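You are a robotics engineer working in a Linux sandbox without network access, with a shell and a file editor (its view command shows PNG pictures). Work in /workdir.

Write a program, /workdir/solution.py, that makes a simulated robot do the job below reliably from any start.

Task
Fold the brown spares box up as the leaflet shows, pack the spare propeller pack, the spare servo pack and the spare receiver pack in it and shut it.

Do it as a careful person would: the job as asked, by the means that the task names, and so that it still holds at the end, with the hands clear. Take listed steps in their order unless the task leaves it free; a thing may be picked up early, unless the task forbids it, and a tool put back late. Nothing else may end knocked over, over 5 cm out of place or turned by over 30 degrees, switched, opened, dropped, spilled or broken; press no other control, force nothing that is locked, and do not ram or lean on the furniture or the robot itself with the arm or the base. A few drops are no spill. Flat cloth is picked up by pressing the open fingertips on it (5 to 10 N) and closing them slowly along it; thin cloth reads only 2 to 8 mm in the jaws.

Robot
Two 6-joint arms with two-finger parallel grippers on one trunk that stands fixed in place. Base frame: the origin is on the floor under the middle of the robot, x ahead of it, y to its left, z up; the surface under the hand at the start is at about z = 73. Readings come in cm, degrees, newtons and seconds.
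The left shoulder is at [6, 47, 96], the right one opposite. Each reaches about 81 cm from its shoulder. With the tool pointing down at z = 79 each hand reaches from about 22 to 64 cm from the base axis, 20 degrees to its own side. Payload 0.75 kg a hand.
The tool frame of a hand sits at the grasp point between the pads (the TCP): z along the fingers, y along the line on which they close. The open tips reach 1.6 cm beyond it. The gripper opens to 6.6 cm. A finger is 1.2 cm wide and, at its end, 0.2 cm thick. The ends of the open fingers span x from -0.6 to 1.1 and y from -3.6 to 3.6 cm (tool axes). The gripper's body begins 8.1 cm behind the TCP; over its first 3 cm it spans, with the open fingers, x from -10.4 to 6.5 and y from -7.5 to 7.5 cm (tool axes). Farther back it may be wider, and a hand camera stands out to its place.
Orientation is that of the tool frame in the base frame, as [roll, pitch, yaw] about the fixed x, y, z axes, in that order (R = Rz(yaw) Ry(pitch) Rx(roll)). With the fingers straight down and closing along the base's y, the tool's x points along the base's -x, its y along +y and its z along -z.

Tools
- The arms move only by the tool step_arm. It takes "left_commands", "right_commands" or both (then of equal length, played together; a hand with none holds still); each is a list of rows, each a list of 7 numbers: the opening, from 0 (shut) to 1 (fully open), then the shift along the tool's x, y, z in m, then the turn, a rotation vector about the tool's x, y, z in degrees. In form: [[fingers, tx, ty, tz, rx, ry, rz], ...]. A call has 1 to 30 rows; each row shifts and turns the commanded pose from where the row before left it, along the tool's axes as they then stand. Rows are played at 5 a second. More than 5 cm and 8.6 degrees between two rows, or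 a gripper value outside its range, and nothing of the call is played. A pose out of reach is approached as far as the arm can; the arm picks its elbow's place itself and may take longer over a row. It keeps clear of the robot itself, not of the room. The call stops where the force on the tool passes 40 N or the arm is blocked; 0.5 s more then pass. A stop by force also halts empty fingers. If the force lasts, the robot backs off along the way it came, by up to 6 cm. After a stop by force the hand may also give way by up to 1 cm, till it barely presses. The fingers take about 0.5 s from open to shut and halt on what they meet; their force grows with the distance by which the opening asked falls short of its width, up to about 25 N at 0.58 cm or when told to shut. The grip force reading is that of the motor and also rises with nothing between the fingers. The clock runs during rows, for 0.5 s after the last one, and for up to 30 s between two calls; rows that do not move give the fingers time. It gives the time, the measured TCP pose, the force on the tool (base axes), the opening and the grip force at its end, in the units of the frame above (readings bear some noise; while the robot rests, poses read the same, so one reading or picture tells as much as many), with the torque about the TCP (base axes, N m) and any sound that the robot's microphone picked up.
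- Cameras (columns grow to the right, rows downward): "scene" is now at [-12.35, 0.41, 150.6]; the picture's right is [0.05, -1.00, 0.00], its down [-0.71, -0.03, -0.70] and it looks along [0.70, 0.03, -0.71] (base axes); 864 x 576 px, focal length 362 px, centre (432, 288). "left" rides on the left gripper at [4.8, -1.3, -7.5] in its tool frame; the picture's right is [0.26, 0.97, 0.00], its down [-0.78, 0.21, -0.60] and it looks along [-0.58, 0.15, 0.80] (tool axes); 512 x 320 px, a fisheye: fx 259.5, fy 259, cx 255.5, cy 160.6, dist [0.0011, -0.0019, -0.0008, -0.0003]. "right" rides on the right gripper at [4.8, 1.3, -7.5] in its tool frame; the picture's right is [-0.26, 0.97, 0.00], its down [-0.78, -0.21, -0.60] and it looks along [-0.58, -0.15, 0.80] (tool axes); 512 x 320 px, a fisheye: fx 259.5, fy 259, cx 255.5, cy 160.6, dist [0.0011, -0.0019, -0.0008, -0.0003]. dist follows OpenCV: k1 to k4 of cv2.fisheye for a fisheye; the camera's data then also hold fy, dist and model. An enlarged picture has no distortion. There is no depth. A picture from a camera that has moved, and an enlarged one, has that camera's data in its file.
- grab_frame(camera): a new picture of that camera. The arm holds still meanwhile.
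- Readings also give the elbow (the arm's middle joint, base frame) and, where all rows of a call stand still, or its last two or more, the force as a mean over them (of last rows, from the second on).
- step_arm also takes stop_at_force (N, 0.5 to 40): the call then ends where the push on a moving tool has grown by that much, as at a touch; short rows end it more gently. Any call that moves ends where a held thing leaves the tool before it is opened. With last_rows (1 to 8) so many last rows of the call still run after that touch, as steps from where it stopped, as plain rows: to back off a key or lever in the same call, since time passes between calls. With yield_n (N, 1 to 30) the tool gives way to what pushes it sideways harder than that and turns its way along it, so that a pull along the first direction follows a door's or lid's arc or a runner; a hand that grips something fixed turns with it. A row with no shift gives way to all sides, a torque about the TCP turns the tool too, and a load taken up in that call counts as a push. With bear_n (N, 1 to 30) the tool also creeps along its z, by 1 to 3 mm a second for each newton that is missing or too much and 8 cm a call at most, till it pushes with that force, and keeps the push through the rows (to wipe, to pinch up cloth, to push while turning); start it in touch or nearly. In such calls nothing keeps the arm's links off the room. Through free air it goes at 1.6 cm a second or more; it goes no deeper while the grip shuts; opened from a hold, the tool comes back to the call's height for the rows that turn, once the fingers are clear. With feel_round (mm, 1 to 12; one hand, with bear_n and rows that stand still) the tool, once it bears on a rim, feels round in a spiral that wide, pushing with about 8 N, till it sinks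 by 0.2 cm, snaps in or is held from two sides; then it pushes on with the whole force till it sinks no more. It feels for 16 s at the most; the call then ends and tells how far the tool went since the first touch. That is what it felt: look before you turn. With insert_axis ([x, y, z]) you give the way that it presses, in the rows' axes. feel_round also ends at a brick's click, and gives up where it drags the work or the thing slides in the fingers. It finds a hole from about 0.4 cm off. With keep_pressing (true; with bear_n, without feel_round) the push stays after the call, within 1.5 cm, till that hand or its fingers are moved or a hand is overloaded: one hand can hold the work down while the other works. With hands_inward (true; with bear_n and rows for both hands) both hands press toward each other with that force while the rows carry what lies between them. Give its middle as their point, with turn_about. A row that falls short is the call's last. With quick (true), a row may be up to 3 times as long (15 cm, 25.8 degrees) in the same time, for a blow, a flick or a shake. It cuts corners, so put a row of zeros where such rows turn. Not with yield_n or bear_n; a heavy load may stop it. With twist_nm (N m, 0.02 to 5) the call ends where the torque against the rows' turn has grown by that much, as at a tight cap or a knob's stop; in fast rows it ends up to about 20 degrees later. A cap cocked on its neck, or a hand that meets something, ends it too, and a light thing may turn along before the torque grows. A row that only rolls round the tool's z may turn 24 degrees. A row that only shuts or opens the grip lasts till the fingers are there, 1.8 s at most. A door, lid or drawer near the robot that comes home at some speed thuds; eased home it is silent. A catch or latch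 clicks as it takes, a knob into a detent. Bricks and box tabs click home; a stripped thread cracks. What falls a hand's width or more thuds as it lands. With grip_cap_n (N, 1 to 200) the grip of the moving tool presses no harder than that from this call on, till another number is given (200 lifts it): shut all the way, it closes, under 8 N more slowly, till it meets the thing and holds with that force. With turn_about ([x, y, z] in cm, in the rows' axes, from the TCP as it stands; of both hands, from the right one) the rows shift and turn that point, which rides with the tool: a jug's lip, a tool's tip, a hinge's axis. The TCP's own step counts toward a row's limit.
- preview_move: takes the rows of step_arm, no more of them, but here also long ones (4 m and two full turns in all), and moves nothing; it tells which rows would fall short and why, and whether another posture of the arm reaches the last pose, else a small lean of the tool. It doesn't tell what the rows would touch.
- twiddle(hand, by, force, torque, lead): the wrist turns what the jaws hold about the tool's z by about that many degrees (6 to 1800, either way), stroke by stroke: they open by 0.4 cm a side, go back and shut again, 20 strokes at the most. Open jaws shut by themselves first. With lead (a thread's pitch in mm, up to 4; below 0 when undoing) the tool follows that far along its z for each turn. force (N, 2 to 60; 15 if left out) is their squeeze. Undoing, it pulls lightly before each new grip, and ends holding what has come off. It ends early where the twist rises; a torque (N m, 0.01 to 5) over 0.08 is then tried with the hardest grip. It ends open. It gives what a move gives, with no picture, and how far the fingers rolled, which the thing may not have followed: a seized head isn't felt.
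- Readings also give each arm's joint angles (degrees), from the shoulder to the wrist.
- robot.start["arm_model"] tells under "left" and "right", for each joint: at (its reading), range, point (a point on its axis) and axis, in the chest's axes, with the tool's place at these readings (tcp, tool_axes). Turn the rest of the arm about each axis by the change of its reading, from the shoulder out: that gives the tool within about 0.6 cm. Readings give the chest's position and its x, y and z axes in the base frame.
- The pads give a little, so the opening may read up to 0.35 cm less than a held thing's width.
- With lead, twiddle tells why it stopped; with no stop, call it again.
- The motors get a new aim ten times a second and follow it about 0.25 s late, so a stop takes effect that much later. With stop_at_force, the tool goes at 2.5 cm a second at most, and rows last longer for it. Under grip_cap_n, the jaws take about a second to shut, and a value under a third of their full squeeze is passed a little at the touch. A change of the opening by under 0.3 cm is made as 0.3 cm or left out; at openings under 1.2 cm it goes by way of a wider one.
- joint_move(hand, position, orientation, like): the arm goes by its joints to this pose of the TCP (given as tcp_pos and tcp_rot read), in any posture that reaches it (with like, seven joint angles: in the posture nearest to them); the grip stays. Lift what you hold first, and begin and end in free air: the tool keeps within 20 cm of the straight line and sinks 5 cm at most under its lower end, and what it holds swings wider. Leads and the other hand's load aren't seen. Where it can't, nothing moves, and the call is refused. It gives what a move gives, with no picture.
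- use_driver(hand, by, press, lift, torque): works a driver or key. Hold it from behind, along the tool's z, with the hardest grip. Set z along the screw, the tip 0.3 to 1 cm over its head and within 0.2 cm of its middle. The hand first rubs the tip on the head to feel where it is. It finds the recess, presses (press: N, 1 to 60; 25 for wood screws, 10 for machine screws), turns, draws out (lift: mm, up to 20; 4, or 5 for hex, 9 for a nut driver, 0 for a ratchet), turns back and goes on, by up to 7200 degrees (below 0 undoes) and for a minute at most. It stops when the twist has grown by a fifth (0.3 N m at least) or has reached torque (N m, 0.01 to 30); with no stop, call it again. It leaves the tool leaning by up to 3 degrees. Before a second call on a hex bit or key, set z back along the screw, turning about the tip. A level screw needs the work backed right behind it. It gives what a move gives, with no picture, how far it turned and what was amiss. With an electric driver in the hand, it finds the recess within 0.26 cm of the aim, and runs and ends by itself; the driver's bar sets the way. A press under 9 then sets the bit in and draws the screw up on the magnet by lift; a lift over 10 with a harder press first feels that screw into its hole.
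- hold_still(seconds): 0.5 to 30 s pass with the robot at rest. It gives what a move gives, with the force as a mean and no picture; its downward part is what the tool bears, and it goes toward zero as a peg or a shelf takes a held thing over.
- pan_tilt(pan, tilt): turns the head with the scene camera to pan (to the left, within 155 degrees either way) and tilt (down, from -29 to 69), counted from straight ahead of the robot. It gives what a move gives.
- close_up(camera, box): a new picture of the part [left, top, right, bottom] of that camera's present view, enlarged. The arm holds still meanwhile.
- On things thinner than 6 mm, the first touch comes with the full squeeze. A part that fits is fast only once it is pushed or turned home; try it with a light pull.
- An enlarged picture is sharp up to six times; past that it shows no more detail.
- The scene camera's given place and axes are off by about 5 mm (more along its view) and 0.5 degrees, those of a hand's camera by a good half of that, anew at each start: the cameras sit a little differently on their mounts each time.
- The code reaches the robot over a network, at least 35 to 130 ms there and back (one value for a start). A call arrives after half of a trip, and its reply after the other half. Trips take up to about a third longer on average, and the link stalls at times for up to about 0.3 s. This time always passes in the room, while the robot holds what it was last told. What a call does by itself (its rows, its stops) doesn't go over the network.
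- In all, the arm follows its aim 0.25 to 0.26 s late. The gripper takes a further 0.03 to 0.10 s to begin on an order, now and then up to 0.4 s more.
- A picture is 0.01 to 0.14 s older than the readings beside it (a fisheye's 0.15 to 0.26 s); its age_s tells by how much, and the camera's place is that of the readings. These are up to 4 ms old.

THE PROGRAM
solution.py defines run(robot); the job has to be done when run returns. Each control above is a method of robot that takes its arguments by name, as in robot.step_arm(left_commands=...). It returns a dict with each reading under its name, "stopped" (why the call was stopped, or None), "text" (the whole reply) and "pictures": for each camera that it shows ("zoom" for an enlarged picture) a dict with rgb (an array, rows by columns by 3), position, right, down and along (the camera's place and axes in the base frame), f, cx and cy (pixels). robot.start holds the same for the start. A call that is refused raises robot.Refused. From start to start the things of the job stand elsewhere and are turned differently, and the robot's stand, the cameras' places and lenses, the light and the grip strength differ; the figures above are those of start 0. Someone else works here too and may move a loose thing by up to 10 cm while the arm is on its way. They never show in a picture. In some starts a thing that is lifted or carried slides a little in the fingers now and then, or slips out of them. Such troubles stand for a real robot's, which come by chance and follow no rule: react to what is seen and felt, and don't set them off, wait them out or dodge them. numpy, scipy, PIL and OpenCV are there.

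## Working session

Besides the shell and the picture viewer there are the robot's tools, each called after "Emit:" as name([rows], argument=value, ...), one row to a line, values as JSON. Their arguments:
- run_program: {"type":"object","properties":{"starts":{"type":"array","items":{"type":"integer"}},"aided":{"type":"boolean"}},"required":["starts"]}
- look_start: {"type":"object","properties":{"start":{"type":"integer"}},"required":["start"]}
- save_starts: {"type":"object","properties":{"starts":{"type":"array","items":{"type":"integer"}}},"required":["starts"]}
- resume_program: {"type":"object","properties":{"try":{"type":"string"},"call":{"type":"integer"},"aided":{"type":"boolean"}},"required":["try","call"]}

Start 0 reads:
time_s: 0.0
left_tcp_pos: [36.74, 25.0, 101.53]
left_tcp_rot: [179.3, -1.0, 179.9]
left_wrist_force: [-0.7, 0.4, 0.1]
left_moment: [-0.03, 0.0, 0.0]
left_finger_gap: 6.61
left_gripper_force: 0.1
left_joint angles: [35.6, 4.9, 0.0, 92.5, 0.0, 83.8, 35.4]
left_elbow: [12.9, 42.09, 125.41]
right_tcp_pos: [34.88, -4.5, 102.7]
right_tcp_rot: [-178.9, -0.8, -179.6]
right_wrist_force: [-0.2, -0.3, -1.0]
right_moment: [-0.04, -0.01, 0.01]
right_finger_gap: 6.61
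right_gripper_force: 0.1
right_joint angles: [55.8, 36.1, 0.0, 42.5, 0.1, 102.8, 55.4]
right_elbow: [18.68, -28.4, 116.69]
chest position: [-0.01, 0.02, 96.0]
chest axes: [[1.0, 0.0, 0.0], [0.0, 1.0, 0.0], [0.0, 0.0, 1.0]]
head pan, tilt: [2.8, 45.3]
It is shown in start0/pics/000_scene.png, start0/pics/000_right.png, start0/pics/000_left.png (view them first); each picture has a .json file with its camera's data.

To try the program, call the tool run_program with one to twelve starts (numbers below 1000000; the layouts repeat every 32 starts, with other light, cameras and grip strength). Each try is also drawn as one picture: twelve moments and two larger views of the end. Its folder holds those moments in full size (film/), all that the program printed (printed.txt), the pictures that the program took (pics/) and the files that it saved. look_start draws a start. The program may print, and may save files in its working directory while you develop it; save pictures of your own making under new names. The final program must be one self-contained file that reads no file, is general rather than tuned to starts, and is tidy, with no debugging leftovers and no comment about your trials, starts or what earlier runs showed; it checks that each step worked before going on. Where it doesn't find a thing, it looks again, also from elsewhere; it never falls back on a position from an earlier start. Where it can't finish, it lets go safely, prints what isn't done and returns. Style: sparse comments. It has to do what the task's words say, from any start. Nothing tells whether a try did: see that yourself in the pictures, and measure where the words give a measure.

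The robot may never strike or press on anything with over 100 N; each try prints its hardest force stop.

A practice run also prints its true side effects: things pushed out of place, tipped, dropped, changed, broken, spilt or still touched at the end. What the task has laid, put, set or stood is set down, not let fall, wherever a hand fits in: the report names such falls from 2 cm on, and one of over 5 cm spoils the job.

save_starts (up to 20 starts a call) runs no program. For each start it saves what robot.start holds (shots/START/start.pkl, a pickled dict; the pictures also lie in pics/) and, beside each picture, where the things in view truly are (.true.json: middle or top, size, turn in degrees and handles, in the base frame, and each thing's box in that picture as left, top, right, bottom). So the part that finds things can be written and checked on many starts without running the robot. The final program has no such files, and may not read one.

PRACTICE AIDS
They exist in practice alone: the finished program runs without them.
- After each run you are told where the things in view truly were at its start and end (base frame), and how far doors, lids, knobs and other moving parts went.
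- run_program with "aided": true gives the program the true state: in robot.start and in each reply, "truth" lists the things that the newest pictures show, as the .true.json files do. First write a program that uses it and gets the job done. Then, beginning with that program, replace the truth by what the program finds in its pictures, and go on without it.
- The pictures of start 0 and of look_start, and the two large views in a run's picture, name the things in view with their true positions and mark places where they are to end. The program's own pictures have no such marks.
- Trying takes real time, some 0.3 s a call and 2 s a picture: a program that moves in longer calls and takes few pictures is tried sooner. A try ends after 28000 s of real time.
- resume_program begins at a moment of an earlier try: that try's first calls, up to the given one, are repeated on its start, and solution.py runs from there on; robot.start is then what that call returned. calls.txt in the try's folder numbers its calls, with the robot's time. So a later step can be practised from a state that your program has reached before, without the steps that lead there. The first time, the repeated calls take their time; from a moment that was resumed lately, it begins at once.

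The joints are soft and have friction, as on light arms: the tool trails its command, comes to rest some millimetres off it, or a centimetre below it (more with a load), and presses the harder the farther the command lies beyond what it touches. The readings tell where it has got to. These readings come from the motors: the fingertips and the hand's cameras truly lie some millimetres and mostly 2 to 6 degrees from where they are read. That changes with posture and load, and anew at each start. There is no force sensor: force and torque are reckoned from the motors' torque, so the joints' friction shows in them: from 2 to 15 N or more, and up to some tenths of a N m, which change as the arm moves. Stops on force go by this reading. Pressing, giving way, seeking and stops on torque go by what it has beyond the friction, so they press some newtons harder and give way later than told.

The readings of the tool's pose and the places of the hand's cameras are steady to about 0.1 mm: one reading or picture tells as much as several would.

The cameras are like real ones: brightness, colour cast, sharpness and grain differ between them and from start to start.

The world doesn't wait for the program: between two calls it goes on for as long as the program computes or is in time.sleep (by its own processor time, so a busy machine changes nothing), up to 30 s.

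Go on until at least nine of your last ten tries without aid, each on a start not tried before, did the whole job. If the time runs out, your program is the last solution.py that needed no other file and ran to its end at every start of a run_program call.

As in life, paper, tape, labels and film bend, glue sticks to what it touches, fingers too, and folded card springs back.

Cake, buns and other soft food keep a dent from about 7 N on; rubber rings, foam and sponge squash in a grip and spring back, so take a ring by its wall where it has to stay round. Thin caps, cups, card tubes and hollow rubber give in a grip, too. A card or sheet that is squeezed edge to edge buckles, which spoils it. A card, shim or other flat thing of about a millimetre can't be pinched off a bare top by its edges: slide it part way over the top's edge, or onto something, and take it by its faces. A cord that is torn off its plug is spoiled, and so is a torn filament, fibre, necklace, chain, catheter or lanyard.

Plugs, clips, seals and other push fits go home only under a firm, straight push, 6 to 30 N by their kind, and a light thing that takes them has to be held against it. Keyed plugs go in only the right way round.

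```bash
cd /workdir; ls -laR . | head -50; cat start0/pics/*.json; nproc; free -g; python3 -c "import cv2, scipy, numpy; print(cv2.__version__, scipy.__version__, numpy.__version__)"
```

```text
.:
total 16
drwxr-xr-x  4 agent agent 4096 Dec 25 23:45 .
drwxr-xr-x 22 root  root  4096 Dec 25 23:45 ..
drwxr-xr-x  2 agent agent 4096 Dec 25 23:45 pics
drwxr-xr-x  3 agent agent 4096 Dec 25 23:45 start0

./pics:
total 8
drwxr-xr-x 2 agent agent 4096 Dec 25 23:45 .
drwxr-xr-x 4 agent agent 4096 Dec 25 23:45 ..

./start0:
total 12
drwxr-xr-x 3 agent agent 4096 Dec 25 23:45 .
drwxr-xr-x 4 agent agent 4096 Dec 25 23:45 ..
drwxr-xr-x 2 agent agent 4096 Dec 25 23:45 pics

./start0/pics:
total 1248
drwxr-xr-x 2 agent agent   4096 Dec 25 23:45 .
drwxr-xr-x 3 agent agent   4096 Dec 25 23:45 ..
-rw-r--r-- 1 agent agent    274 Jan  1  1970 000_left.json
-rw-r--r-- 1 agent agent 234200 Jan  1  1970 000_left.png
-rw-r--r-- 1 agent agent    276 Jan  1  1970 000_right.json
-rw-r--r-- 1 agent agent 261324 Jan  1  1970 000_right.png
-rw-r--r-- 1 agent agent    193 Jan  1  1970 000_scene.json
-rw-r--r-- 1 agent agent 755578 Jan  1  1970 000_scene.png
{"position": [32.02, 23.72, 109.05], "right": [-0.2528, 0.9674, 0.0154], "down": [0.7873, 0.1964, 0.5845], "along": [0.5624, 0.1598, -0.8113], "f": 259.5, "cx": 255.5, "cy": 160.6, "fy": 259.0, "dist": [0.0011, -0.0019, -0.0008, -0.0003], "model": "fisheye", "age_s": 0.164}{"position": [30.26, -3.13, 110.12], "right": [0.2511, 0.9677, -0.0237], "down": [0.7863, -0.1896, 0.5881], "along": [0.5646, -0.1663, -0.8085], "f": 259.5, "cx": 255.5, "cy": 160.6, "fy": 259.0, "dist": [0.0011, -0.0019, -0.0008, -0.0003], "model": "fisheye", "age_s": 0.216}{"position": [-12.35, 0.41, 150.6], "right": [0.048, -0.9988, 0.0], "down": [-0.7102, -0.0342, -0.7032], "along":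 [0.7024, 0.0338, -0.711], "f": 362.2, "cx": 432.0, "cy": 288.0, "age_s": 0.047}2
               total        used        free      shared  buff/cache   available
Mem:               3           0           3           0           0           3
Swap:              0           0           0
4.12.0 1.16.1 2.3.5
```

View /workdir/start0/pics/000_scene.png

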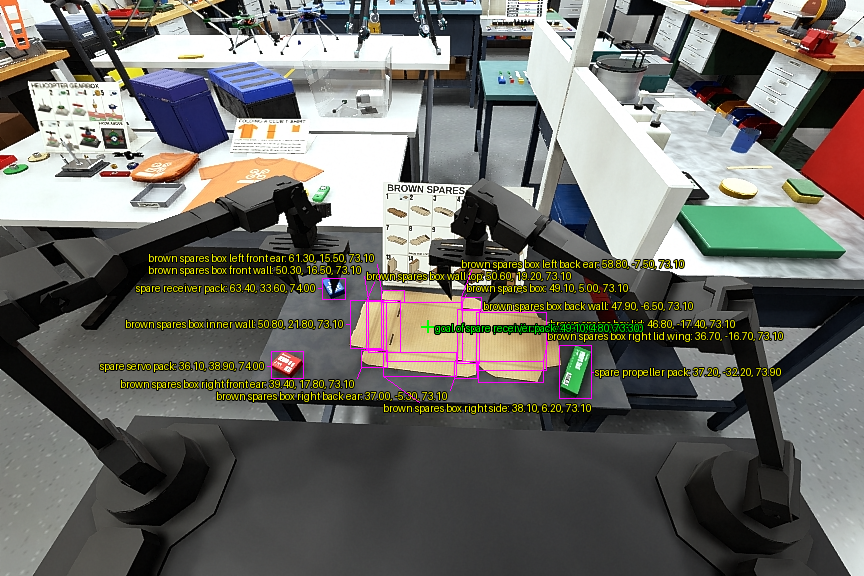

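View /workdir/start0/pics/000_right.png

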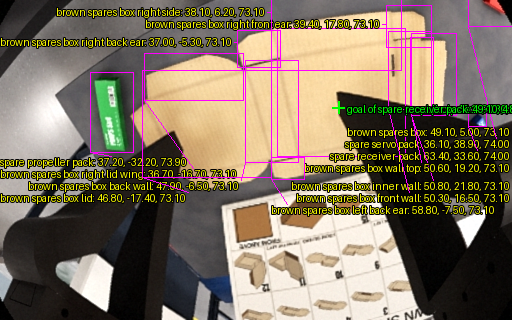

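View /workdir/start0/pics/000_left.png

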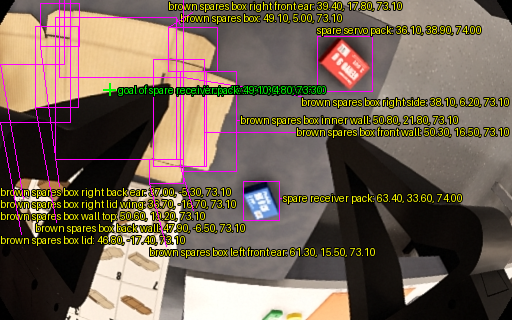

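Emit:
save_starts(starts=[0,1,2,3,4,5,6,7,8,9,10,11,12,13,14,15])

```text
shots/0: start.pkl, pics/000_scene.true.json, pics/000_right.true.json, pics/000_left.true.json
shots/1: start.pkl, pics/000_scene.true.json, pics/000_right.true.json, pics/000_left.true.json
shots/2: start.pkl, pics/000_scene.true.json, pics/000_right.true.json, pics/000_left.true.json
shots/3: start.pkl, pics/000_scene.true.json, pics/000_right.true.json, pics/000_left.true.json
shots/4: start.pkl, pics/000_scene.true.json, pics/000_right.true.json, pics/000_left.true.json
shots/5: start.pkl, pics/000_scene.true.json, pics/000_right.true.json, pics/000_left.true.json
shots/6: start.pkl, pics/000_scene.true.json, pics/000_right.true.json, pics/000_left.true.json
shots/7: start.pkl, pics/000_scene.true.json, pics/000_right.true.json, pics/000_left.true.json
shots/8: start.pkl, pics/000_scene.true.json, pics/000_right.true.json, pics/000_left.true.json
shots/9: start.pkl, pics/000_scene.true.json, pics/000_right.true.json, pics/000_left.true.json
shots/10: start.pkl, pics/000_scene.true.json, pics/000_right.true.json, pics/000_left.true.json
shots/11: start.pkl, pics/000_scene.true.json, pics/000_right.true.json, pics/000_left.true.json
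shots/12: start.pkl, pics/000_scene.true.json, pics/000_right.true.json, pics/000_left.true.json
shots/13: start.pkl, pics/000_scene.true.json, pics/000_right.true.json, pics/000_left.true.json
shots/14: start.pkl, pics/000_scene.true.json, pics/000_right.true.json, pics/000_left.true.json
shots/15: start.pkl, pics/000_scene.true.json, pics/000_right.true.json, pics/000_left.true.json
```

Emit:
save_starts(starts=[16,17,18,19,20,21,22,23,24,25,26,27,28,29,30,31])

```text
shots/16: start.pkl, pics/000_scene.true.json, pics/000_right.true.json, pics/000_left.true.json
shots/17: start.pkl, pics/000_scene.true.json, pics/000_right.true.json, pics/000_left.true.json
shots/18: start.pkl, pics/000_scene.true.json, pics/000_right.true.json, pics/000_left.true.json
shots/19: start.pkl, pics/000_scene.true.json, pics/000_right.true.json, pics/000_left.true.json
shots/20: start.pkl, pics/000_scene.true.json, pics/000_right.true.json, pics/000_left.true.json
shots/21: start.pkl, pics/000_scene.true.json, pics/000_right.true.json, pics/000_left.true.json
shots/22: start.pkl, pics/000_scene.true.json, pics/000_right.true.json, pics/000_left.true.json
shots/23: start.pkl, pics/000_scene.true.json, pics/000_right.true.json, pics/000_left.true.json
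shots/24: start.pkl, pics/000_scene.true.json, pics/000_right.true.json, pics/000_left.true.json
shots/25: start.pkl, pics/000_scene.true.json, pics/000_right.true.json, pics/000_left.true.json
shots/26: start.pkl, pics/000_scene.true.json, pics/000_right.true.json, pics/000_left.true.json
shots/27: start.pkl, pics/000_scene.true.json, pics/000_right.true.json, pics/000_left.true.json
shots/28: start.pkl, pics/000_scene.true.json, pics/000_right.true.json, pics/000_left.true.json
shots/29: start.pkl, pics/000_scene.true.json, pics/000_right.true.json, pics/000_left.true.json
shots/30: start.pkl, pics/000_scene.true.json, pics/000_right.true.json, pics/000_left.true.json
shots/31: start.pkl, pics/000_scene.true.json, pics/000_right.true.json, pics/000_left.true.json
```

```bash
cd /workdir; ls shots/0 shots/0/pics; cat shots/0/pics/000_scene.true.json; python3 -c "
import pickle
s=pickle.load(open('shots/0/start.pkl','rb'))
for k,v in s.items():
    if k!='pictures': print(k,':',v)
for k,v in s['pictures'].items(): print(k,{a:(b if a!='rgb' else b.shape) for a,b in v.items()})
"
```

```text
shots/0:
pics
start.pkl

shots/0/pics:
000_left.json
000_left.png
000_left.true.json
000_right.json
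000_right.png
000_right.true.json
000_scene.json
000_scene.png
000_scene.true.json
{"time_s": 0.0, "things": [{"name": "brown spares box", "centre": [49.1, 5.0, 73.1], "size": [17.3, 18.3, 0.3], "yaw": 174.0, "tilt": 0, "foot_top_z": [73.0, 73.3], "box": [386, 302, 462, 361]}, {"name": "spare propeller pack", "centre": [37.2, -32.2, 73.9], "size": [13.5, 4.0, 1.8], "yaw": 152.0, "tilt": 0, "foot_top_z": [73.0, 74.8], "box": [559, 345, 591, 398]}, {"name": "brown spares box inside", "top": [49.1, 4.8, 73.3], "size": [14.6, 14.6], "yaw": 174.0}, {"name": "spare servo pack", "centre": [36.1, 38.9, 74.0], "size": [6.0, 4.5, 2.0], "yaw": -114.0, "tilt": 0, "foot_top_z": [73.0, 75.0], "box": [271, 351, 303, 378]}, {"name": "spare receiver pack", "centre": [63.4, 33.6, 74.0], "size": [7.0, 4.5, 2.0], "yaw": 33.0, "tilt": 0, "foot_top_z": [73.0, 75.0], "box": [322, 278, 345, 299]}, {"name": "brown spares box right front ear", "centre": [39.4, 17.8, 73.1], "handles": [[40.0, 20.1, 73.1]], "moves": "turns", "axis": [0.99, -0.1, 0.0], "pivot": [39.0, 14.9, 73.1], "now": -0.0, "shut_open": [90.0, 0.0], "box": [361, 350, 387, 367]}, {"name": "brown spares box right back ear", "centre": [37.0, -5.3, 73.1], "handles": [[37.2, -7.3, 73.1]], "moves": "turns", "axis": [-0.99, 0.1, 0.0], "pivot": [37.2, -2.6, 73.1], "now": 0.0, "shut_open": [90.0, 0.0], "box": [454, 361, 477, 378]}, {"name": "brown spares box right side", "centre": [38.1, 6.2, 73.1], "moves": "turns", "axis": [0.1, 0.99, 0.0], "pivot": [40.5, 5.9, 73.1], "now": 0.0, "shut_open": [90.0, 0.0], "box": [383, 352, 456, 376]}, {"name": "brown spares box inner wall", "centre": [50.8, 21.8, 73.1], "handles": [[51.0, 23.3, 73.1]], "moves": "turns", "axis": [0.99, -0.1, 0.0], "pivot": [50.6, 19.5, 73.1], "now": 0.0, "shut_open": [90.0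, 0.0], "box": [350, 300, 381, 348]}, {"name": "brown spares box right lid wing", "centre": [36.7, -16.7, 73.1], "handles": [[35.4, -17.6, 73.1]], "moves": "turns", "axis": [0.1, 0.99, 0.0], "pivot": [38.6, -16.5, 73.1], "now": 0.0, "shut_open": [90.0, 0.0], "box": [478, 361, 543, 382]}, {"name": "brown spares box wall top", "centre": [50.6, 19.2, 73.1], "moves": "turns", "axis": [0.99, -0.1, 0.0], "pivot": [50.5, 18.8, 73.1], "now": -0.0, "shut_open": [90.0, 0.0], "box": [366, 301, 383, 349]}, {"name": "brown spares box back wall", "centre": [47.9, -6.5, 73.1], "moves": "turns", "axis": [-0.99, 0.1, 0.0], "pivot": [48.1, -4.1, 73.1], "now": -0.0, "shut_open": [90.0, 0.0], "box": [457, 309, 479, 363]}, {"name": "brown spares box front wall", "centre": [50.3, 16.5, 73.1], "moves": "turns", "axis": [0.99, -0.1, 0.0], "pivot": [50.0, 14.1, 73.1], "now": -0.0, "shut_open": [90.0, 0.0], "box": [368, 300, 400, 352]}, {"name": "brown spares box lid", "centre": [46.8, -17.4, 73.1], "moves": "turns", "axis": [-0.99, 0.1, 0.0], "pivot": [47.7, -8.8, 73.1], "now": 0.0, "shut_open": [90.0, 0.0], "box": [476, 312, 546, 370]}, {"name": "brown spares box left back ear", "centre": [58.8, -7.5, 73.1], "handles": [[57.7, -9.4, 73.1]], "moves": "turns", "axis": [-0.99, 0.1, 0.0], "pivot": [59.2, -4.9, 73.1], "now": 0.0, "shut_open": [90.0, 0.0], "box": [461, 297, 481, 310]}, {"name": "brown spares box left front ear", "centre": [61.3, 15.5, 73.1], "handles": [[60.5, 17.9, 73.1]], "moves": "turns", "axis": [0.99, -0.1, 0.0], "pivot": [61.0, 12.6, 73.1], "now": -0.0, "shut_open": [90.0, 0.0], "box": [381, 290, 404, 302]}]}stopped : None
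text : time_s: 0.0
left_tcp_pos: [36.74, 25.0, 101.53]
left_tcp_rot: [179.3, -1.0, 179.9]
left_wrist_force: [-0.7, 0.4, 0.1]
left_moment: [-0.03, 0.0, 0.0]
left_finger_gap: 6.61
left_gripper_force: 0.1
left_joint angles: [35.6, 4.9, 0.0, 92.5, 0.0, 83.8, 35.4]
left_elbow: [12.9, 42.09, 125.41]
right_tcp_pos: [34.88, -4.5, 102.7]
right_tcp_rot: [-178.9, -0.8, -179.6]
right_wrist_force: [-0.2, -0.3, -1.0]
right_moment: [-0.04, -0.01, 0.01]
right_finger_gap: 6.61
right_gripper_force: 0.1
right_joint angles: [55.8, 36.1, 0.0, 42.5, 0.1, 102.8, 55.4]
right_elbow: [18.68, -28.4, 116.69]
chest position: [-0.01, 0.02, 96.0]
chest axes: [[1.0, 0.0, 0.0], [0.0, 1.0, 0.0], [0.0, 0.0, 1.0]]
head pan, tilt: [2.8, 45.3]
time_s : 0.0
left_tcp_pos : [36.74, 25.0, 101.53]
left_tcp_rot : [179.3, -1.0, 179.9]
left_wrist_force : [-0.7, 0.4, 0.1]
left_moment : [-0.03, 0.0, 0.0]
left_finger_gap : 6.61
left_gripper_force : 0.1
left_joint angles : [35.6, 4.9, 0.0, 92.5, 0.0, 83.8, 35.4]
left_elbow : [12.9, 42.09, 125.41]
right_tcp_pos : [34.88, -4.5, 102.7]
right_tcp_rot : [-178.9, -0.8, -179.6]
right_wrist_force : [-0.2, -0.3, -1.0]
right_moment : [-0.04, -0.01, 0.01]
right_finger_gap : 6.61
right_gripper_force : 0.1
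right_joint angles : [55.8, 36.1, 0.0, 42.5, 0.1, 102.8, 55.4]
right_elbow : [18.68, -28.4, 116.69]
chest position : [-0.01, 0.02, 96.0]
chest axes : [[1.0, 0.0, 0.0], [0.0, 1.0, 0.0], [0.0, 0.0, 1.0]]
head pan, tilt : [2.8, 45.3]
arm_model : {'left': {'at': [35.58, 4.89, 0.0, 92.52, 0.03, 83.79, 35.43], 'range': [[-175.0, 175.0], [-104.0, 70.0], [0.0, 0.0], [2.0, 178.0], [-175.0, 175.0], [-105.0, 126.0], [-175.0, 175.0]], 'point': [[6.0, 47.0, -4.8], [6.0, 47.0, 0.0], [6.0, 47.0, 0.0], [12.91, 42.06, 29.38], [29.04, 30.52, 26.8], [37.1, 24.75, 25.51], [36.92, 24.88, 15.04]], 'axis': [[0.0, 0.0, -1.0], [0.5818, 0.8133, 0.0], [0.0, 0.0, 0.0], [0.5818, 0.8133, 0.0], [-0.8066, 0.5769, 0.129], [0.5817, 0.8134, -0.0005], [0.0174, -0.0118, 0.9998]], 'slides': [False, False, False, False, False, False, False], 'tcp': [36.76, 24.99, 5.54], 'tool_axes': [[-0.9999, 0.0017, 0.0166], [0.0019, 0.9999, 0.0117], [-0.0166, 0.0118, -0.9998]]}, 'right': {'at': [55.76, 36.1, 0.0, 42.5, 0.09, 102.81, 55.36], 'range': [[-175.0, 175.0], [-104.0, 70.0], [0.0, 0.0], [2.0, 178.0], [-175.0, 175.0], [-105.0, 126.0], [-175.0, 175.0]], 'point': [[6.0, -47.0, -4.81], [6.0, -47.0, 0.0], [6.0, -47.0, 0.0], [18.65, -28.41, 20.73], [29.68, -12.2, 24.68], [35.2, -4.1, 26.66], [35.04, -4.3, 16.19]], 'axis': [[0.0, 0.0, 1.0], [-0.8267, 0.5626, 0.0], [0.0, 0.0, 0.0], [-0.8267, 0.5626, 0.0], [0.5515, 0.8104, 0.1976], [-0.8269, 0.5624, 0.0015], [-0.0151, -0.0196, -0.9997]], 'slides': [False, False, False, False, False, False, False], 'tcp': [34.9, -4.49, 6.69], 'tool_axes': [[-0.9999, -0.0064, 0.0145], [-0.0067, 0.9998, -0.0195], [-0.0143, -0.0196, -0.9997]]}}
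scene {'position': array([-12.35,   0.41, 150.6 ]), 'right': array([ 0.048 , -0.9988,  0.    ]), 'down': array([-0.7102, -0.0342, -0.7032]), 'along': array([ 0.7024,  0.0338, -0.711 ]), 'f': 362.2, 'cx': 432.0, 'cy': 288.0, 'age_s': 0.047, 'rgb': (576, 864, 3)}
right {'position': array([ 30.26,  -3.13, 110.12]), 'right': array([ 0.2511,  0.9677, -0.0237]), 'down': array([ 0.7863, -0.1896,  0.5881]), 'along': array([ 0.5646, -0.1663, -0.8085]), 'f': 259.5, 'cx': 255.5, 'cy': 160.6, 'fy': 259.0, 'dist': array([ 0.0011, -0.0019, -0.0008, -0.0003]), 'model': 'fisheye', 'age_s': 0.216, 'rgb': (320, 512, 3)}
left {'position': array([ 32.02,  23.72, 109.05]), 'right': array([-0.2528,  0.9674,  0.0154]), 'down': array([0.7873, 0.1964, 0.5845]), 'along': array([ 0.5624,  0.1598, -0.8113]), 'f': 259.5, 'cx': 255.5, 'cy': 160.6, 'fy': 259.0, 'dist': array([ 0.0011, -0.0019, -0.0008, -0.0003]), 'model': 'fisheye', 'age_s': 0.164, 'rgb': (320, 512, 3)}
```

```bash
cd /workdir; python3 -c "
import json
for i in range(32):
    t=json.load(open(f'shots/{i}/pics/000_scene.true.json'))['things']
    d={x['name']:x for x in t}
    s=f'{i}: '
    for n in ['brown spares box','spare propeller pack','spare servo pack','spare receiver pack']:
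        x=d.get(n)
        s+= f\"{n.split()[1]} {x['centre']} {x['size']} {x['yaw']} | \" if x else 'none '
    print(s, [n for n in d if 'spare' not in n])
"
python3 -c "
from PIL import Image
ims=[Image.open(f'/workdir/shots/{i}/pics/000_scene.png').convert('RGB') for i in range(4)]
W=Image.new('RGB',(864*2,576*2))
for k,i in enumerate(ims): W.paste(i,((k%2)*864,(k//2)*576))
W.save('/tmp/m.png')
"
```

```text
0: spares [49.1, 5.0, 73.1] [17.3, 18.3, 0.3] 174.0 | propeller [37.2, -32.2, 73.9] [13.5, 4.0, 1.8] 152.0 | servo [36.1, 38.9, 74.0] [6.0, 4.5, 2.0] -114.0 | receiver [63.4, 33.6, 74.0] [7.0, 4.5, 2.0] 33.0 |  []
1: spares [43.8, 7.8, 73.1] [17.3, 18.3, 0.3] -174.0 | propeller [42.7, -34.8, 73.9] [13.5, 4.0, 1.8] -165.0 | servo [37.0, 32.9, 74.0] [6.0, 4.5, 2.0] 39.0 | receiver [47.3, 41.4, 74.0] [7.0, 4.5, 2.0] 45.0 |  []
2: spares [38.3, 6.2, 73.1] [17.3, 18.3, 0.3] -179.0 | propeller [46.5, -38.0, 73.9] [13.5, 4.0, 1.8] -42.0 | servo [47.6, 32.6, 74.0] [6.0, 4.5, 2.0] 152.0 | receiver [58.7, 33.4, 74.0] [7.0, 4.5, 2.0] -3.0 |  []
3: spares [45.8, -3.4, 73.1] [17.3, 18.3, 0.3] 170.0 | propeller [37.9, -44.9, 73.9] [13.5, 4.0, 1.8] -85.0 | servo [35.3, 30.6, 74.0] [6.0, 4.5, 2.0] -88.0 | receiver [63.0, 29.0, 74.0] [7.0, 4.5, 2.0] -71.0 |  []
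4: spares [42.9, -5.6, 73.1] [17.3, 18.3, 0.3] -162.0 | propeller [31.2, -31.4, 73.9] [13.5, 4.0, 1.8] -58.0 | servo [32.3, 23.9, 74.0] [6.0, 4.5, 2.0] 156.0 | receiver [48.7, 22.0, 74.0] [7.0, 4.5, 2.0] -69.0 |  []
5: spares [47.0, 7.8, 73.1] [17.3, 18.3, 0.3] 153.0 | propeller [55.0, -29.5, 73.9] [13.5, 4.0, 1.8] 85.0 | servo [43.6, 37.8, 74.0] [6.0, 4.5, 2.0] -170.0 | receiver [34.1, 28.4, 74.0] [7.0, 4.5, 2.0] 25.0 |  []
6: spares [43.1, 7.1, 73.1] [17.3, 18.3, 0.3] 164.0 | propeller [47.2, -44.8, 73.9] [13.5, 4.0, 1.8] -28.0 | servo [66.7, 30.4, 74.0] [6.0, 4.5, 2.0] 92.0 | receiver [45.7, 32.5, 74.0] [7.0, 4.5, 2.0] 8.0 |  []
7: spares [44.3, 7.3, 73.1] [17.3, 18.3, 0.3] 161.0 | propeller [54.0, -32.3, 73.9] [13.5, 4.0, 1.8] 141.0 | servo [31.0, 34.2, 74.0] [6.0, 4.5, 2.0] 143.0 | receiver [46.6, 37.5, 74.0] [7.0, 4.5, 2.0] -49.0 |  []
8: spares [51.4, 0.9, 73.1] [17.3, 18.3, 0.3] -178.0 | propeller [41.4, -40.6, 73.9] [13.5, 4.0, 1.8] 21.0 | servo [44.9, 26.6, 74.0] [6.0, 4.5, 2.0] 97.0 | receiver [58.3, 34.3, 74.0] [7.0, 4.5, 2.0] 79.0 |  []
9: spares [40.5, 2.8, 73.1] [17.3, 18.3, 0.3] -161.0 | propeller [35.0, -36.8, 73.9] [13.5, 4.0, 1.8] -148.0 | servo [35.5, 31.8, 74.0] [6.0, 4.5, 2.0] -163.0 | receiver [44.6, 28.6, 74.0] [7.0, 4.5, 2.0] -12.0 |  []
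10: spares [36.4, 16.9, 73.1] [17.3, 18.3, 0.3] -178.0 | propeller [36.6, -31.2, 73.9] [13.5, 4.0, 1.8] -150.0 | servo [32.2, 42.9, 74.0] [6.0, 4.5, 2.0] 57.0 | receiver [53.1, 39.2, 74.0] [7.0, 4.5, 2.0] 140.0 |  []
11: spares [41.3, 14.2, 73.1] [17.3, 18.3, 0.3] -170.0 | propeller [38.3, -30.1, 73.9] [13.5, 4.0, 1.8] 26.0 | servo [36.1, 42.8, 74.0] [6.0, 4.5, 2.0] 11.0 | receiver [52.6, 42.2, 74.0] [7.0, 4.5, 2.0] 148.0 |  []
12: spares [39.9, 4.0, 73.1] [17.3, 18.3, 0.3] -171.0 | propeller [29.8, -36.2, 73.9] [13.5, 4.0, 1.8] -48.0 | servo [31.8, 29.0, 74.0] [6.0, 4.5, 2.0] -126.0 | receiver [32.4, 38.7, 74.0] [7.0, 4.5, 2.0] 62.0 |  []
13: spares [46.0, 5.9, 73.1] [17.3, 18.3, 0.3] 173.0 | propeller [40.7, -37.5, 73.9] [13.5, 4.0, 1.8] -62.0 | servo [37.5, 33.3, 74.0] [6.0, 4.5, 2.0] -78.0 | receiver [55.9, 35.5, 74.0] [7.0, 4.5, 2.0] 129.0 |  []
14: spares [41.5, 14.7, 73.1] [17.3, 18.3, 0.3] -179.0 | propeller [37.7, -25.3, 73.9] [13.5, 4.0, 1.8] -24.0 | servo [43.3, 43.6, 74.0] [6.0, 4.5, 2.0] 52.0 | receiver [56.4, 39.1, 74.0] [7.0, 4.5, 2.0] -160.0 |  []
15: spares [41.1, 14.0, 73.1] [17.3, 18.3, 0.3] -172.0 | propeller [50.9, -26.5, 73.9] [13.5, 4.0, 1.8] -162.0 | servo [56.9, 33.7, 74.0] [6.0, 4.5, 2.0] 95.0 | receiver [44.8, 43.8, 74.0] [7.0, 4.5, 2.0] 141.0 |  []
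16: spares [47.6, 16.3, 73.1] [17.3, 18.3, 0.3] 164.0 | propeller [44.0, -27.0, 73.9] [13.5, 4.0, 1.8] 56.0 | servo [44.5, 45.1, 74.0] [6.0, 4.5, 2.0] -53.0 | receiver [60.6, 40.2, 74.0] [7.0, 4.5, 2.0] 44.0 |  []
17: spares [34.9, -1.7, 73.1] [17.3, 18.3, 0.3] -172.0 | propeller [54.8, -49.2, 73.9] [13.5, 4.0, 1.8] -14.0 | servo [27.7, 23.3, 74.0] [6.0, 4.5, 2.0] -120.0 | receiver [50.0, 26.5, 74.0] [7.0, 4.5, 2.0] -169.0 |  []
18: spares [43.0, 0.4, 73.1] [17.3, 18.3, 0.3] 148.0 | propeller [47.9, -39.8, 73.9] [13.5, 4.0, 1.8] 47.0 | servo [36.1, 31.6, 74.0] [6.0, 4.5, 2.0] -169.0 | receiver [61.5, 33.8, 74.0] [7.0, 4.5, 2.0] 5.0 |  []
19: spares [34.5, -3.0, 73.1] [17.3, 18.3, 0.3] -150.0 | propeller [47.0, -43.8, 73.9] [13.5, 4.0, 1.8] 129.0 | servo [34.7, 29.9, 74.0] [6.0, 4.5, 2.0] -36.0 | receiver [44.8, 23.7, 74.0] [7.0, 4.5, 2.0] -137.0 |  []
20: spares [44.9, 5.1, 73.1] [17.3, 18.3, 0.3] 166.0 | propeller [50.8, -37.9, 73.9] [13.5, 4.0, 1.8] -56.0 | servo [36.5, 27.6, 74.0] [6.0, 4.5, 2.0] 153.0 | receiver [64.6, 22.2, 74.0] [7.0, 4.5, 2.0] 151.0 |  []
21: spares [39.3, -5.2, 73.1] [17.3, 18.3, 0.3] 171.0 | propeller [45.4, -45.0, 73.9] [13.5, 4.0, 1.8] -157.0 | servo [31.5, 32.0, 74.0] [6.0, 4.5, 2.0] 8.0 | receiver [35.4, 22.4, 74.0] [7.0, 4.5, 2.0] -11.0 |  []
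22: spares [48.0, 0.5, 73.1] [17.3, 18.3, 0.3] -173.0 | propeller [38.5, -38.8, 73.9] [13.5, 4.0, 1.8] 112.0 | servo [33.7, 28.1, 74.0] [6.0, 4.5, 2.0] 169.0 | receiver [66.0, 23.9, 74.0] [7.0, 4.5, 2.0] 19.0 |  []
23: spares [41.8, 6.8, 73.1] [17.3, 18.3, 0.3] -160.0 | propeller [34.0, -35.5, 73.9] [13.5, 4.0, 1.8] 116.0 | servo [28.7, 28.9, 74.0] [6.0, 4.5, 2.0] 113.0 | receiver [55.0, 25.5, 74.0] [7.0, 4.5, 2.0] 97.0 |  ['leaflet']
24: spares [43.5, -2.0, 73.1] [17.3, 18.3, 0.3] 179.0 | propeller [38.3, -45.8, 73.9] [13.5, 4.0, 1.8] 17.0 | servo [65.1, 17.8, 74.0] [6.0, 4.5, 2.0] 20.0 | receiver [51.2, 23.7, 74.0] [7.0, 4.5, 2.0] -116.0 |  []
25: spares [46.0, 1.6, 73.1] [17.3, 18.3, 0.3] 169.0 | propeller [45.5, -40.9, 73.9] [13.5, 4.0, 1.8] 168.0 | servo [51.8, 27.1, 74.0] [6.0, 4.5, 2.0] -49.0 | receiver [35.3, 25.0, 74.0] [7.0, 4.5, 2.0] -122.0 |  []
26: spares [44.3, 6.5, 73.1] [17.3, 18.3, 0.3] -178.0 | propeller [32.7, -39.0, 73.9] [13.5, 4.0, 1.8] 3.0 | servo [26.6, 7.2, 74.0] [6.0, 4.5, 2.0] -95.0 | receiver [43.2, 34.3, 74.0] [7.0, 4.5, 2.0] 86.0 |  []
27: spares [42.5, 8.6, 73.1] [17.3, 18.3, 0.3] 148.0 | propeller [60.5, -24.8, 73.9] [13.5, 4.0, 1.8] 85.0 | servo [43.7, 35.4, 74.0] [6.0, 4.5, 2.0] 141.0 | receiver [58.3, 31.4, 74.0] [7.0, 4.5, 2.0] -86.0 |  []
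28: spares [43.6, -8.4, 73.1] [17.3, 18.3, 0.3] 4.0 | propeller [41.6, -42.0, 73.9] [13.5, 4.0, 1.8] 112.0 | servo [43.3, 33.5, 74.0] [6.0, 4.5, 2.0] -15.0 | receiver [29.5, 31.4, 74.0] [7.0, 4.5, 2.0] 178.0 |  []
29: spares [41.4, 6.2, 73.1] [17.3, 18.3, 0.3] 151.0 | propeller [34.3, -35.6, 73.9] [13.5, 4.0, 1.8] -61.0 | servo [30.3, 26.2, 74.0] [6.0, 4.5, 2.0] 106.0 | receiver [56.8, 28.0, 74.0] [7.0, 4.5, 2.0] -168.0 |  []
30: spares [36.1, 6.6, 73.1] [17.3, 18.3, 0.3] -176.0 | propeller [41.3, -38.1, 73.9] [13.5, 4.0, 1.8] -43.0 | servo [38.2, 32.7, 74.0] [6.0, 4.5, 2.0] -127.0 | receiver [56.3, 31.8, 74.0] [7.0, 4.5, 2.0] -105.0 |  []
31: spares [40.4, 5.1, 73.1] [17.3, 18.3, 0.3] -175.0 | propeller [53.9, -38.2, 73.9] [13.5, 4.0, 1.8] 55.0 | servo [54.7, 29.3, 74.0] [6.0, 4.5, 2.0] 151.0 | receiver [64.6, 27.6, 74.0] [7.0, 4.5, 2.0] 158.0 |  []
```

View /tmp/m.png

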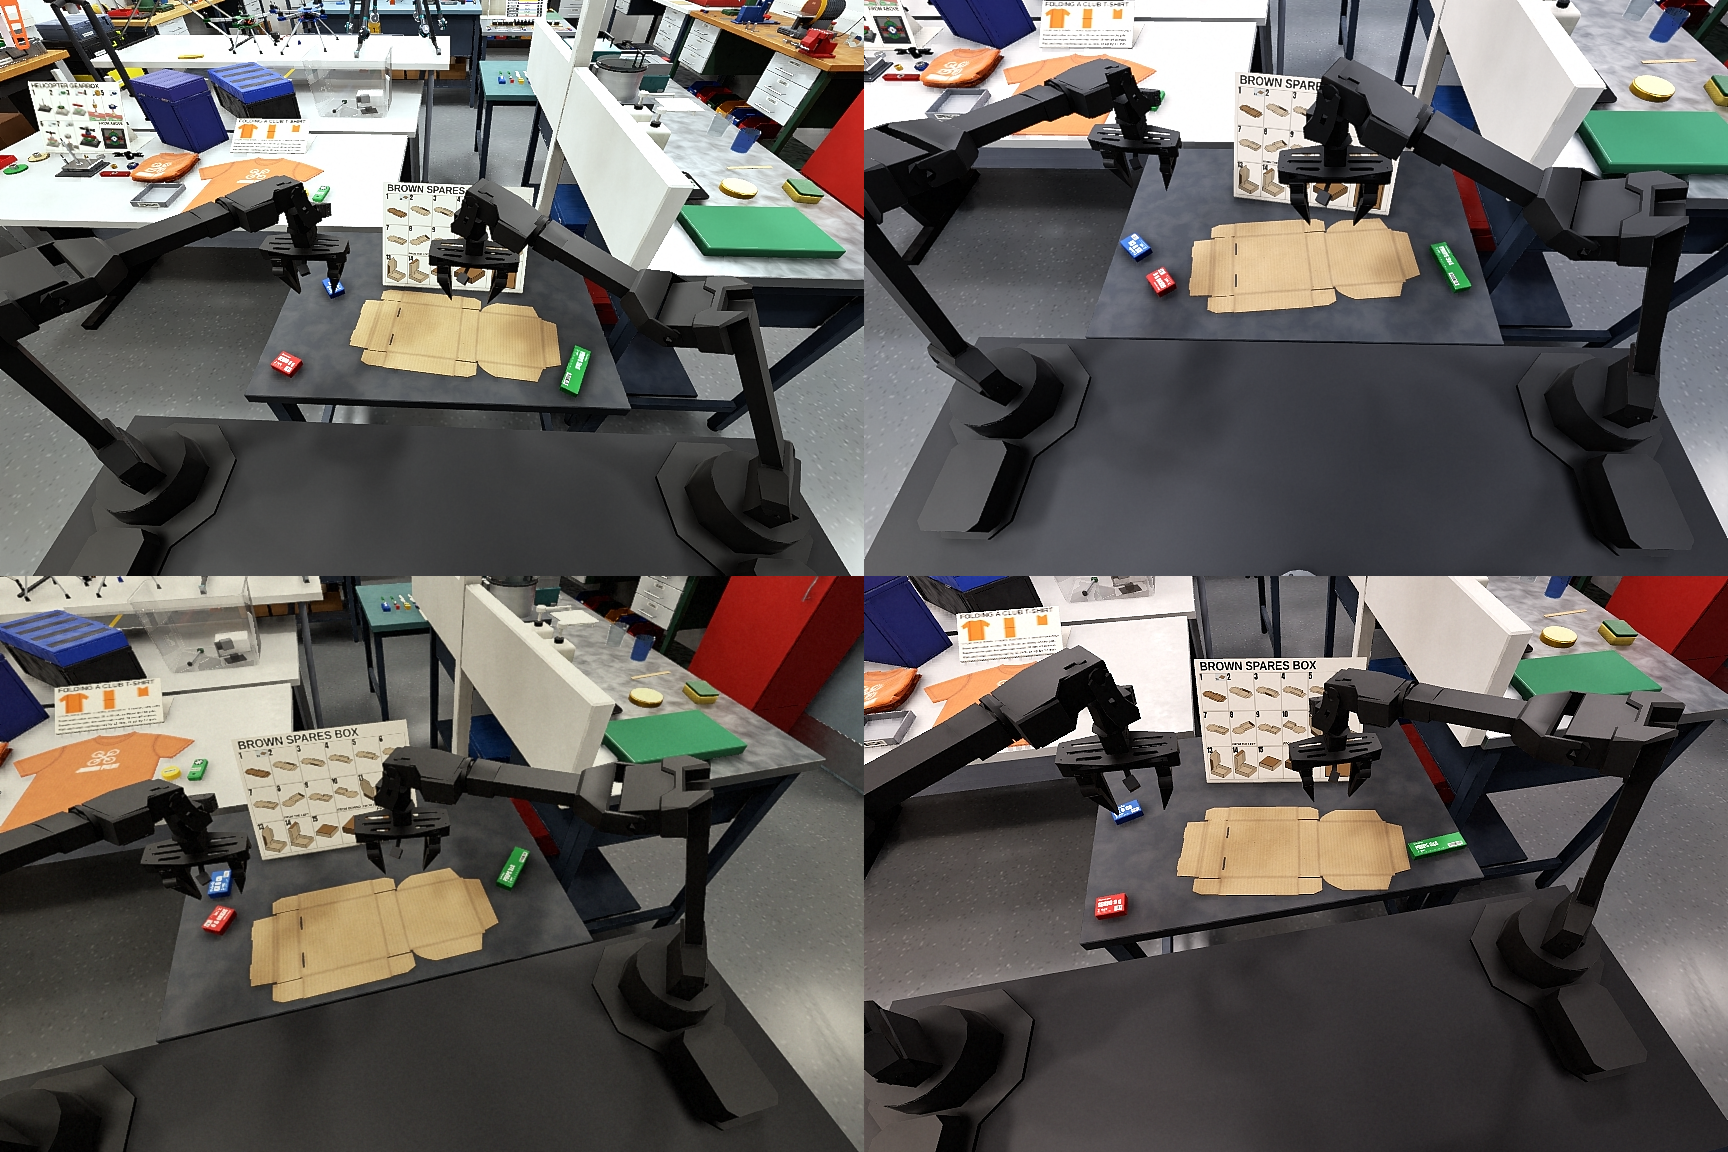

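```bash
cd /workdir; cat > solution.py <<'E'
import numpy as np
from PIL import Image
def run(robot):
    r=robot.joint_move(hand='right',position=[30,-40,105],orientation=[180,0,180])
    print(r['text'])
    r=robot.joint_move(hand='left',position=[30,40,105],orientation=[180,0,180])
    print(r['text'])
    r=robot.grab_frame(camera='scene')
    print(r.keys(), r['text'])
    for b in ([380,178,536,296],[380,178,460,238],[455,178,535,238],[380,235,460,295],[455,235,535,295],[340,270,570,400],[345,285,455,380],[455,295,565,390]):
        r=robot.close_up(camera='scene',box=b)
        print({k:(v if k!='rgb' else v.shape) for k,v in r['pictures']['zoom'].items()}, r.get('time_s'))
E
```

```text
(no output)
```

Emit:
run_program(starts=[0], aided=true)

```text
start 0: the program ran to its end; ended at 5 s after 11 calls; force stops 0; side effects: none; picture: runs/003_start0/film.png
truly, at the start (base frame, cm): brown spares box middle [49.1, 5.0, 73.1], turned 174.0 degrees; spare propeller pack middle [37.2, -32.2, 73.9], turned 152.0 degrees; brown spares box inside top [49.1, 4.8, 73.3], turned 174.0 degrees; spare servo pack middle [36.1, 38.9, 74.0], turned -114.0 degrees; spare receiver pack middle [63.4, 33.6, 74.0], turned 33.0 degrees; brown spares box right front ear middle [39.4, 17.8, 73.1], turned to -0.0 degrees (shut 90.0, open 0.0); brown spares box right back ear middle [37.0, -5.3, 73.1], turned to 0.0 degrees (shut 90.0, open 0.0); brown spares box right side middle [38.1, 6.2, 73.1], turned to 0.0 degrees (shut 90.0, open 0.0); brown spares box inner wall middle [50.8, 21.8, 73.1], turned to 0.0 degrees (shut 90.0, open 0.0); brown spares box right lid wing middle [36.7, -16.7, 73.1], turned to 0.0 degrees (shut 90.0, open 0.0);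 brown spares box wall top middle [50.6, 19.2, 73.1], turned to -0.0 degrees (shut 90.0, open 0.0); brown spares box back wall middle [47.9, -6.5, 73.1], turned to -0.0 degrees (shut 90.0, open 0.0); brown spares box front wall middle [50.3, 16.5, 73.1], turned to -0.0 degrees (shut 90.0, open 0.0); brown spares box lid middle [46.8, -17.4, 73.1], turned to 0.0 degrees (shut 90.0, open 0.0); brown spares box left back ear middle [58.8, -7.5, 73.1], turned to 0.0 degrees (shut 90.0, open 0.0); brown spares box left front ear middle [61.3, 15.5, 73.1], turned to -0.0 degrees (shut 90.0, open 0.0)
truly, at the end (base frame, cm): brown spares box middle [49.1, 5.0, 73.1], turned 174.0 degrees; spare propeller pack middle [37.2, -32.2, 73.9], turned 152.0 degrees; brown spares box inside top [49.1, 4.8, 73.3], turned 174.0 degrees; spare servo pack middle [36.1, 38.9, 74.0], turned -114.0 degrees; spare receiver pack middle [63.4, 33.6, 74.0], turned 33.0 degrees; brown spares box lid flap middle [45.7, -27.9, 73.1], turned to 0.0 degrees (shut 90.0, open 0.0); brown spares box right front ear middle [39.4, 17.8, 73.1], turned to -0.0 degrees (shut 90.0, open 0.0); brown spares box right lid wing middle [36.7, -16.7, 73.1], turned to 0.0 degrees (shut 90.0, open 0.0); brown spares box inner wall middle [50.8, 21.8, 73.1], turned to 0.0 degrees (shut 90.0, open 0.0); brown spares box lid middle [46.8, -17.4, 73.1], turned to 0.0 degrees (shut 90.0, open 0.0); brown spares box wall top middle [50.6, 19.2, 73.1], turned to -0.0 degrees (shut 90.0, open 0.0); brown spares box front wall middle [50.3, 16.5, 73.1], turned to -0.0 degrees (shut 90.0, open 0.0)
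truly, parts that move: brown spares box right front ear turns from 90 (shut) to 0 (open) degrees: -0 at the start, -0 to -0 on the way, -0 at the end; brown spares box right back ear turns from 90 (shut) to 0 (open) degrees: 0 at the start, 0 to 0 on the way, 0 at the end; brown spares box right side turns from 90 (shut) to 0 (open) degrees: 0 at the start, 0 to 0 on the way, 0 at the end; brown spares box inner wall turns from 90 (shut) to 0 (open) degrees: 0 at the start, 0 to 0 on the way, 0 at the end; brown spares box right lid wing turns from 90 (shut) to 0 (open) degrees: 0 at the start, 0 to 0 on the way, 0 at the end; brown spares box wall top turns from 90 (shut) to 0 (open) degrees: -0 at the start, -0 to -0 on the way, -0 at the end; brown spares box back wall turns from 90 (shut) to 0 (open) degrees: -0 at the start, -0 to -0 on the way, -0 at the end; brown spares box front wall turns from 90 (shut) to 0 (open) degrees: -0 at the start, -0 to -0 on the way, -0 at the end
ce: [4.1, 1.9, 2.6]
right_moment: [0.01, 0.07, -0.05]
right_finger_gap: 6.61
right_gripper_force: 0.0
right_joint angles: [16.7, -19.8, 0.0, 112.9, 0.0, 87.9, 16.4]
right_elbow: [1.69, -48.3, 126.2]
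chest position: [-0.01, 0.02, 96.0]
chest axes: [[1.0, 0.0001, 0.0], [-0.0001, 1.0, 0.0], [0.0, 0.0, 1.0]]
head pan, tilt: [2.8, 45.3]
dict_keys(['stopped', 'text', 'taken', 'truth', 'pictures']) taken
{'position': array([-12.35,   0.41, 150.6 ]), 'right': array([ 0.0481, -0.9988,  0.    ]), 'down': array([-0.7102, -0.0342, -0.7032]), 'along': array([ 0.7024,  0.0338, -0.711 ]), 'f': 1768.2, 'cx': 305.1, 'cy': 536.9, 'age_s': 0.035, 'rgb': (576, 864, 3)} None
{'position': array([-12.35,   0.41, 150.6 ]), 'right': array([ 0.0481, -0.9988,  0.    ]), 'down': array([-0.7102, -0.0342, -0.7032]), 'along': array([ 0.7024,  0.0338, -0.711 ]), 'f': 3477.5, 'cx': 547.2, 'cy': 1056.0, 'age_s': 0.042, 'rgb': (576, 864, 3)} None
{'position': array([-12.35,   0.41, 150.6 ]), 'right': array([ 0.048 , -0.9988,  0.    ]), 'down': array([-0.7102, -0.0342, -0.7032]), 'along': array([ 0.7024,  0.0338, -0.711 ]), 'f': 3477.5, 'cx': -172.8, 'cy': 1056.0, 'age_s': 0.029, 'rgb': (576, 864, 3)} None
{'position': array([-12.35,   0.41, 150.6 ]), 'right': array([ 0.048 , -0.9988,  0.    ]), 'down': array([-0.7102, -0.0342, -0.7032]), 'along': array([ 0.7024,  0.0338, -0.711 ]), 'f': 3477.5, 'cx': 547.2, 'cy': 508.8, 'age_s': 0.026, 'rgb': (576, 864, 3)} None
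{'position': array([-12.35,   0.41, 150.6 ]), 'right': array([ 0.048 , -0.9988,  0.    ]), 'down': array([-0.7102, -0.0342, -0.7032]), 'along': array([ 0.7024,  0.0338, -0.711 ]), 'f': 3477.5, 'cx': -172.8, 'cy': 508.8, 'age_s': 0.047, 'rgb': (576, 864, 3)} None
{'position': array([-12.35,   0.41, 150.6 ]), 'right': array([ 0.048 , -0.9988,  0.    ]), 'down': array([-0.7102, -0.0342, -0.7032]), 'along': array([ 0.7024,  0.0338, -0.711 ]), 'f': 1360.8, 'cx': 345.6, 'cy': 111.4, 'age_s': 0.044, 'rgb': (576, 864, 3)} None
{'position': array([-12.35,   0.41, 150.6 ]), 'right': array([ 0.048 , -0.9988,  0.    ]), 'down': array([-0.7102, -0.0342, -0.7032]), 'along': array([ 0.7024,  0.0338, -0.711 ]), 'f': 2196.3, 'cx': 626.0, 'cy': 18.2, 'age_s': 0.054, 'rgb': (576, 864, 3)} None
{'position': array([-12.35,   0.41, 150.6 ]), 'right': array([ 0.048 , -0.9988,  0.    ]), 'down': array([-0.7102, -0.0342, -0.7032]), 'along': array([ 0.7024,  0.0338, -0.711 ]), 'f': 2196.3, 'cx': -40.9, 'cy': -42.4, 'age_s': 0.031, 'rgb': (576, 864, 3)} None
```

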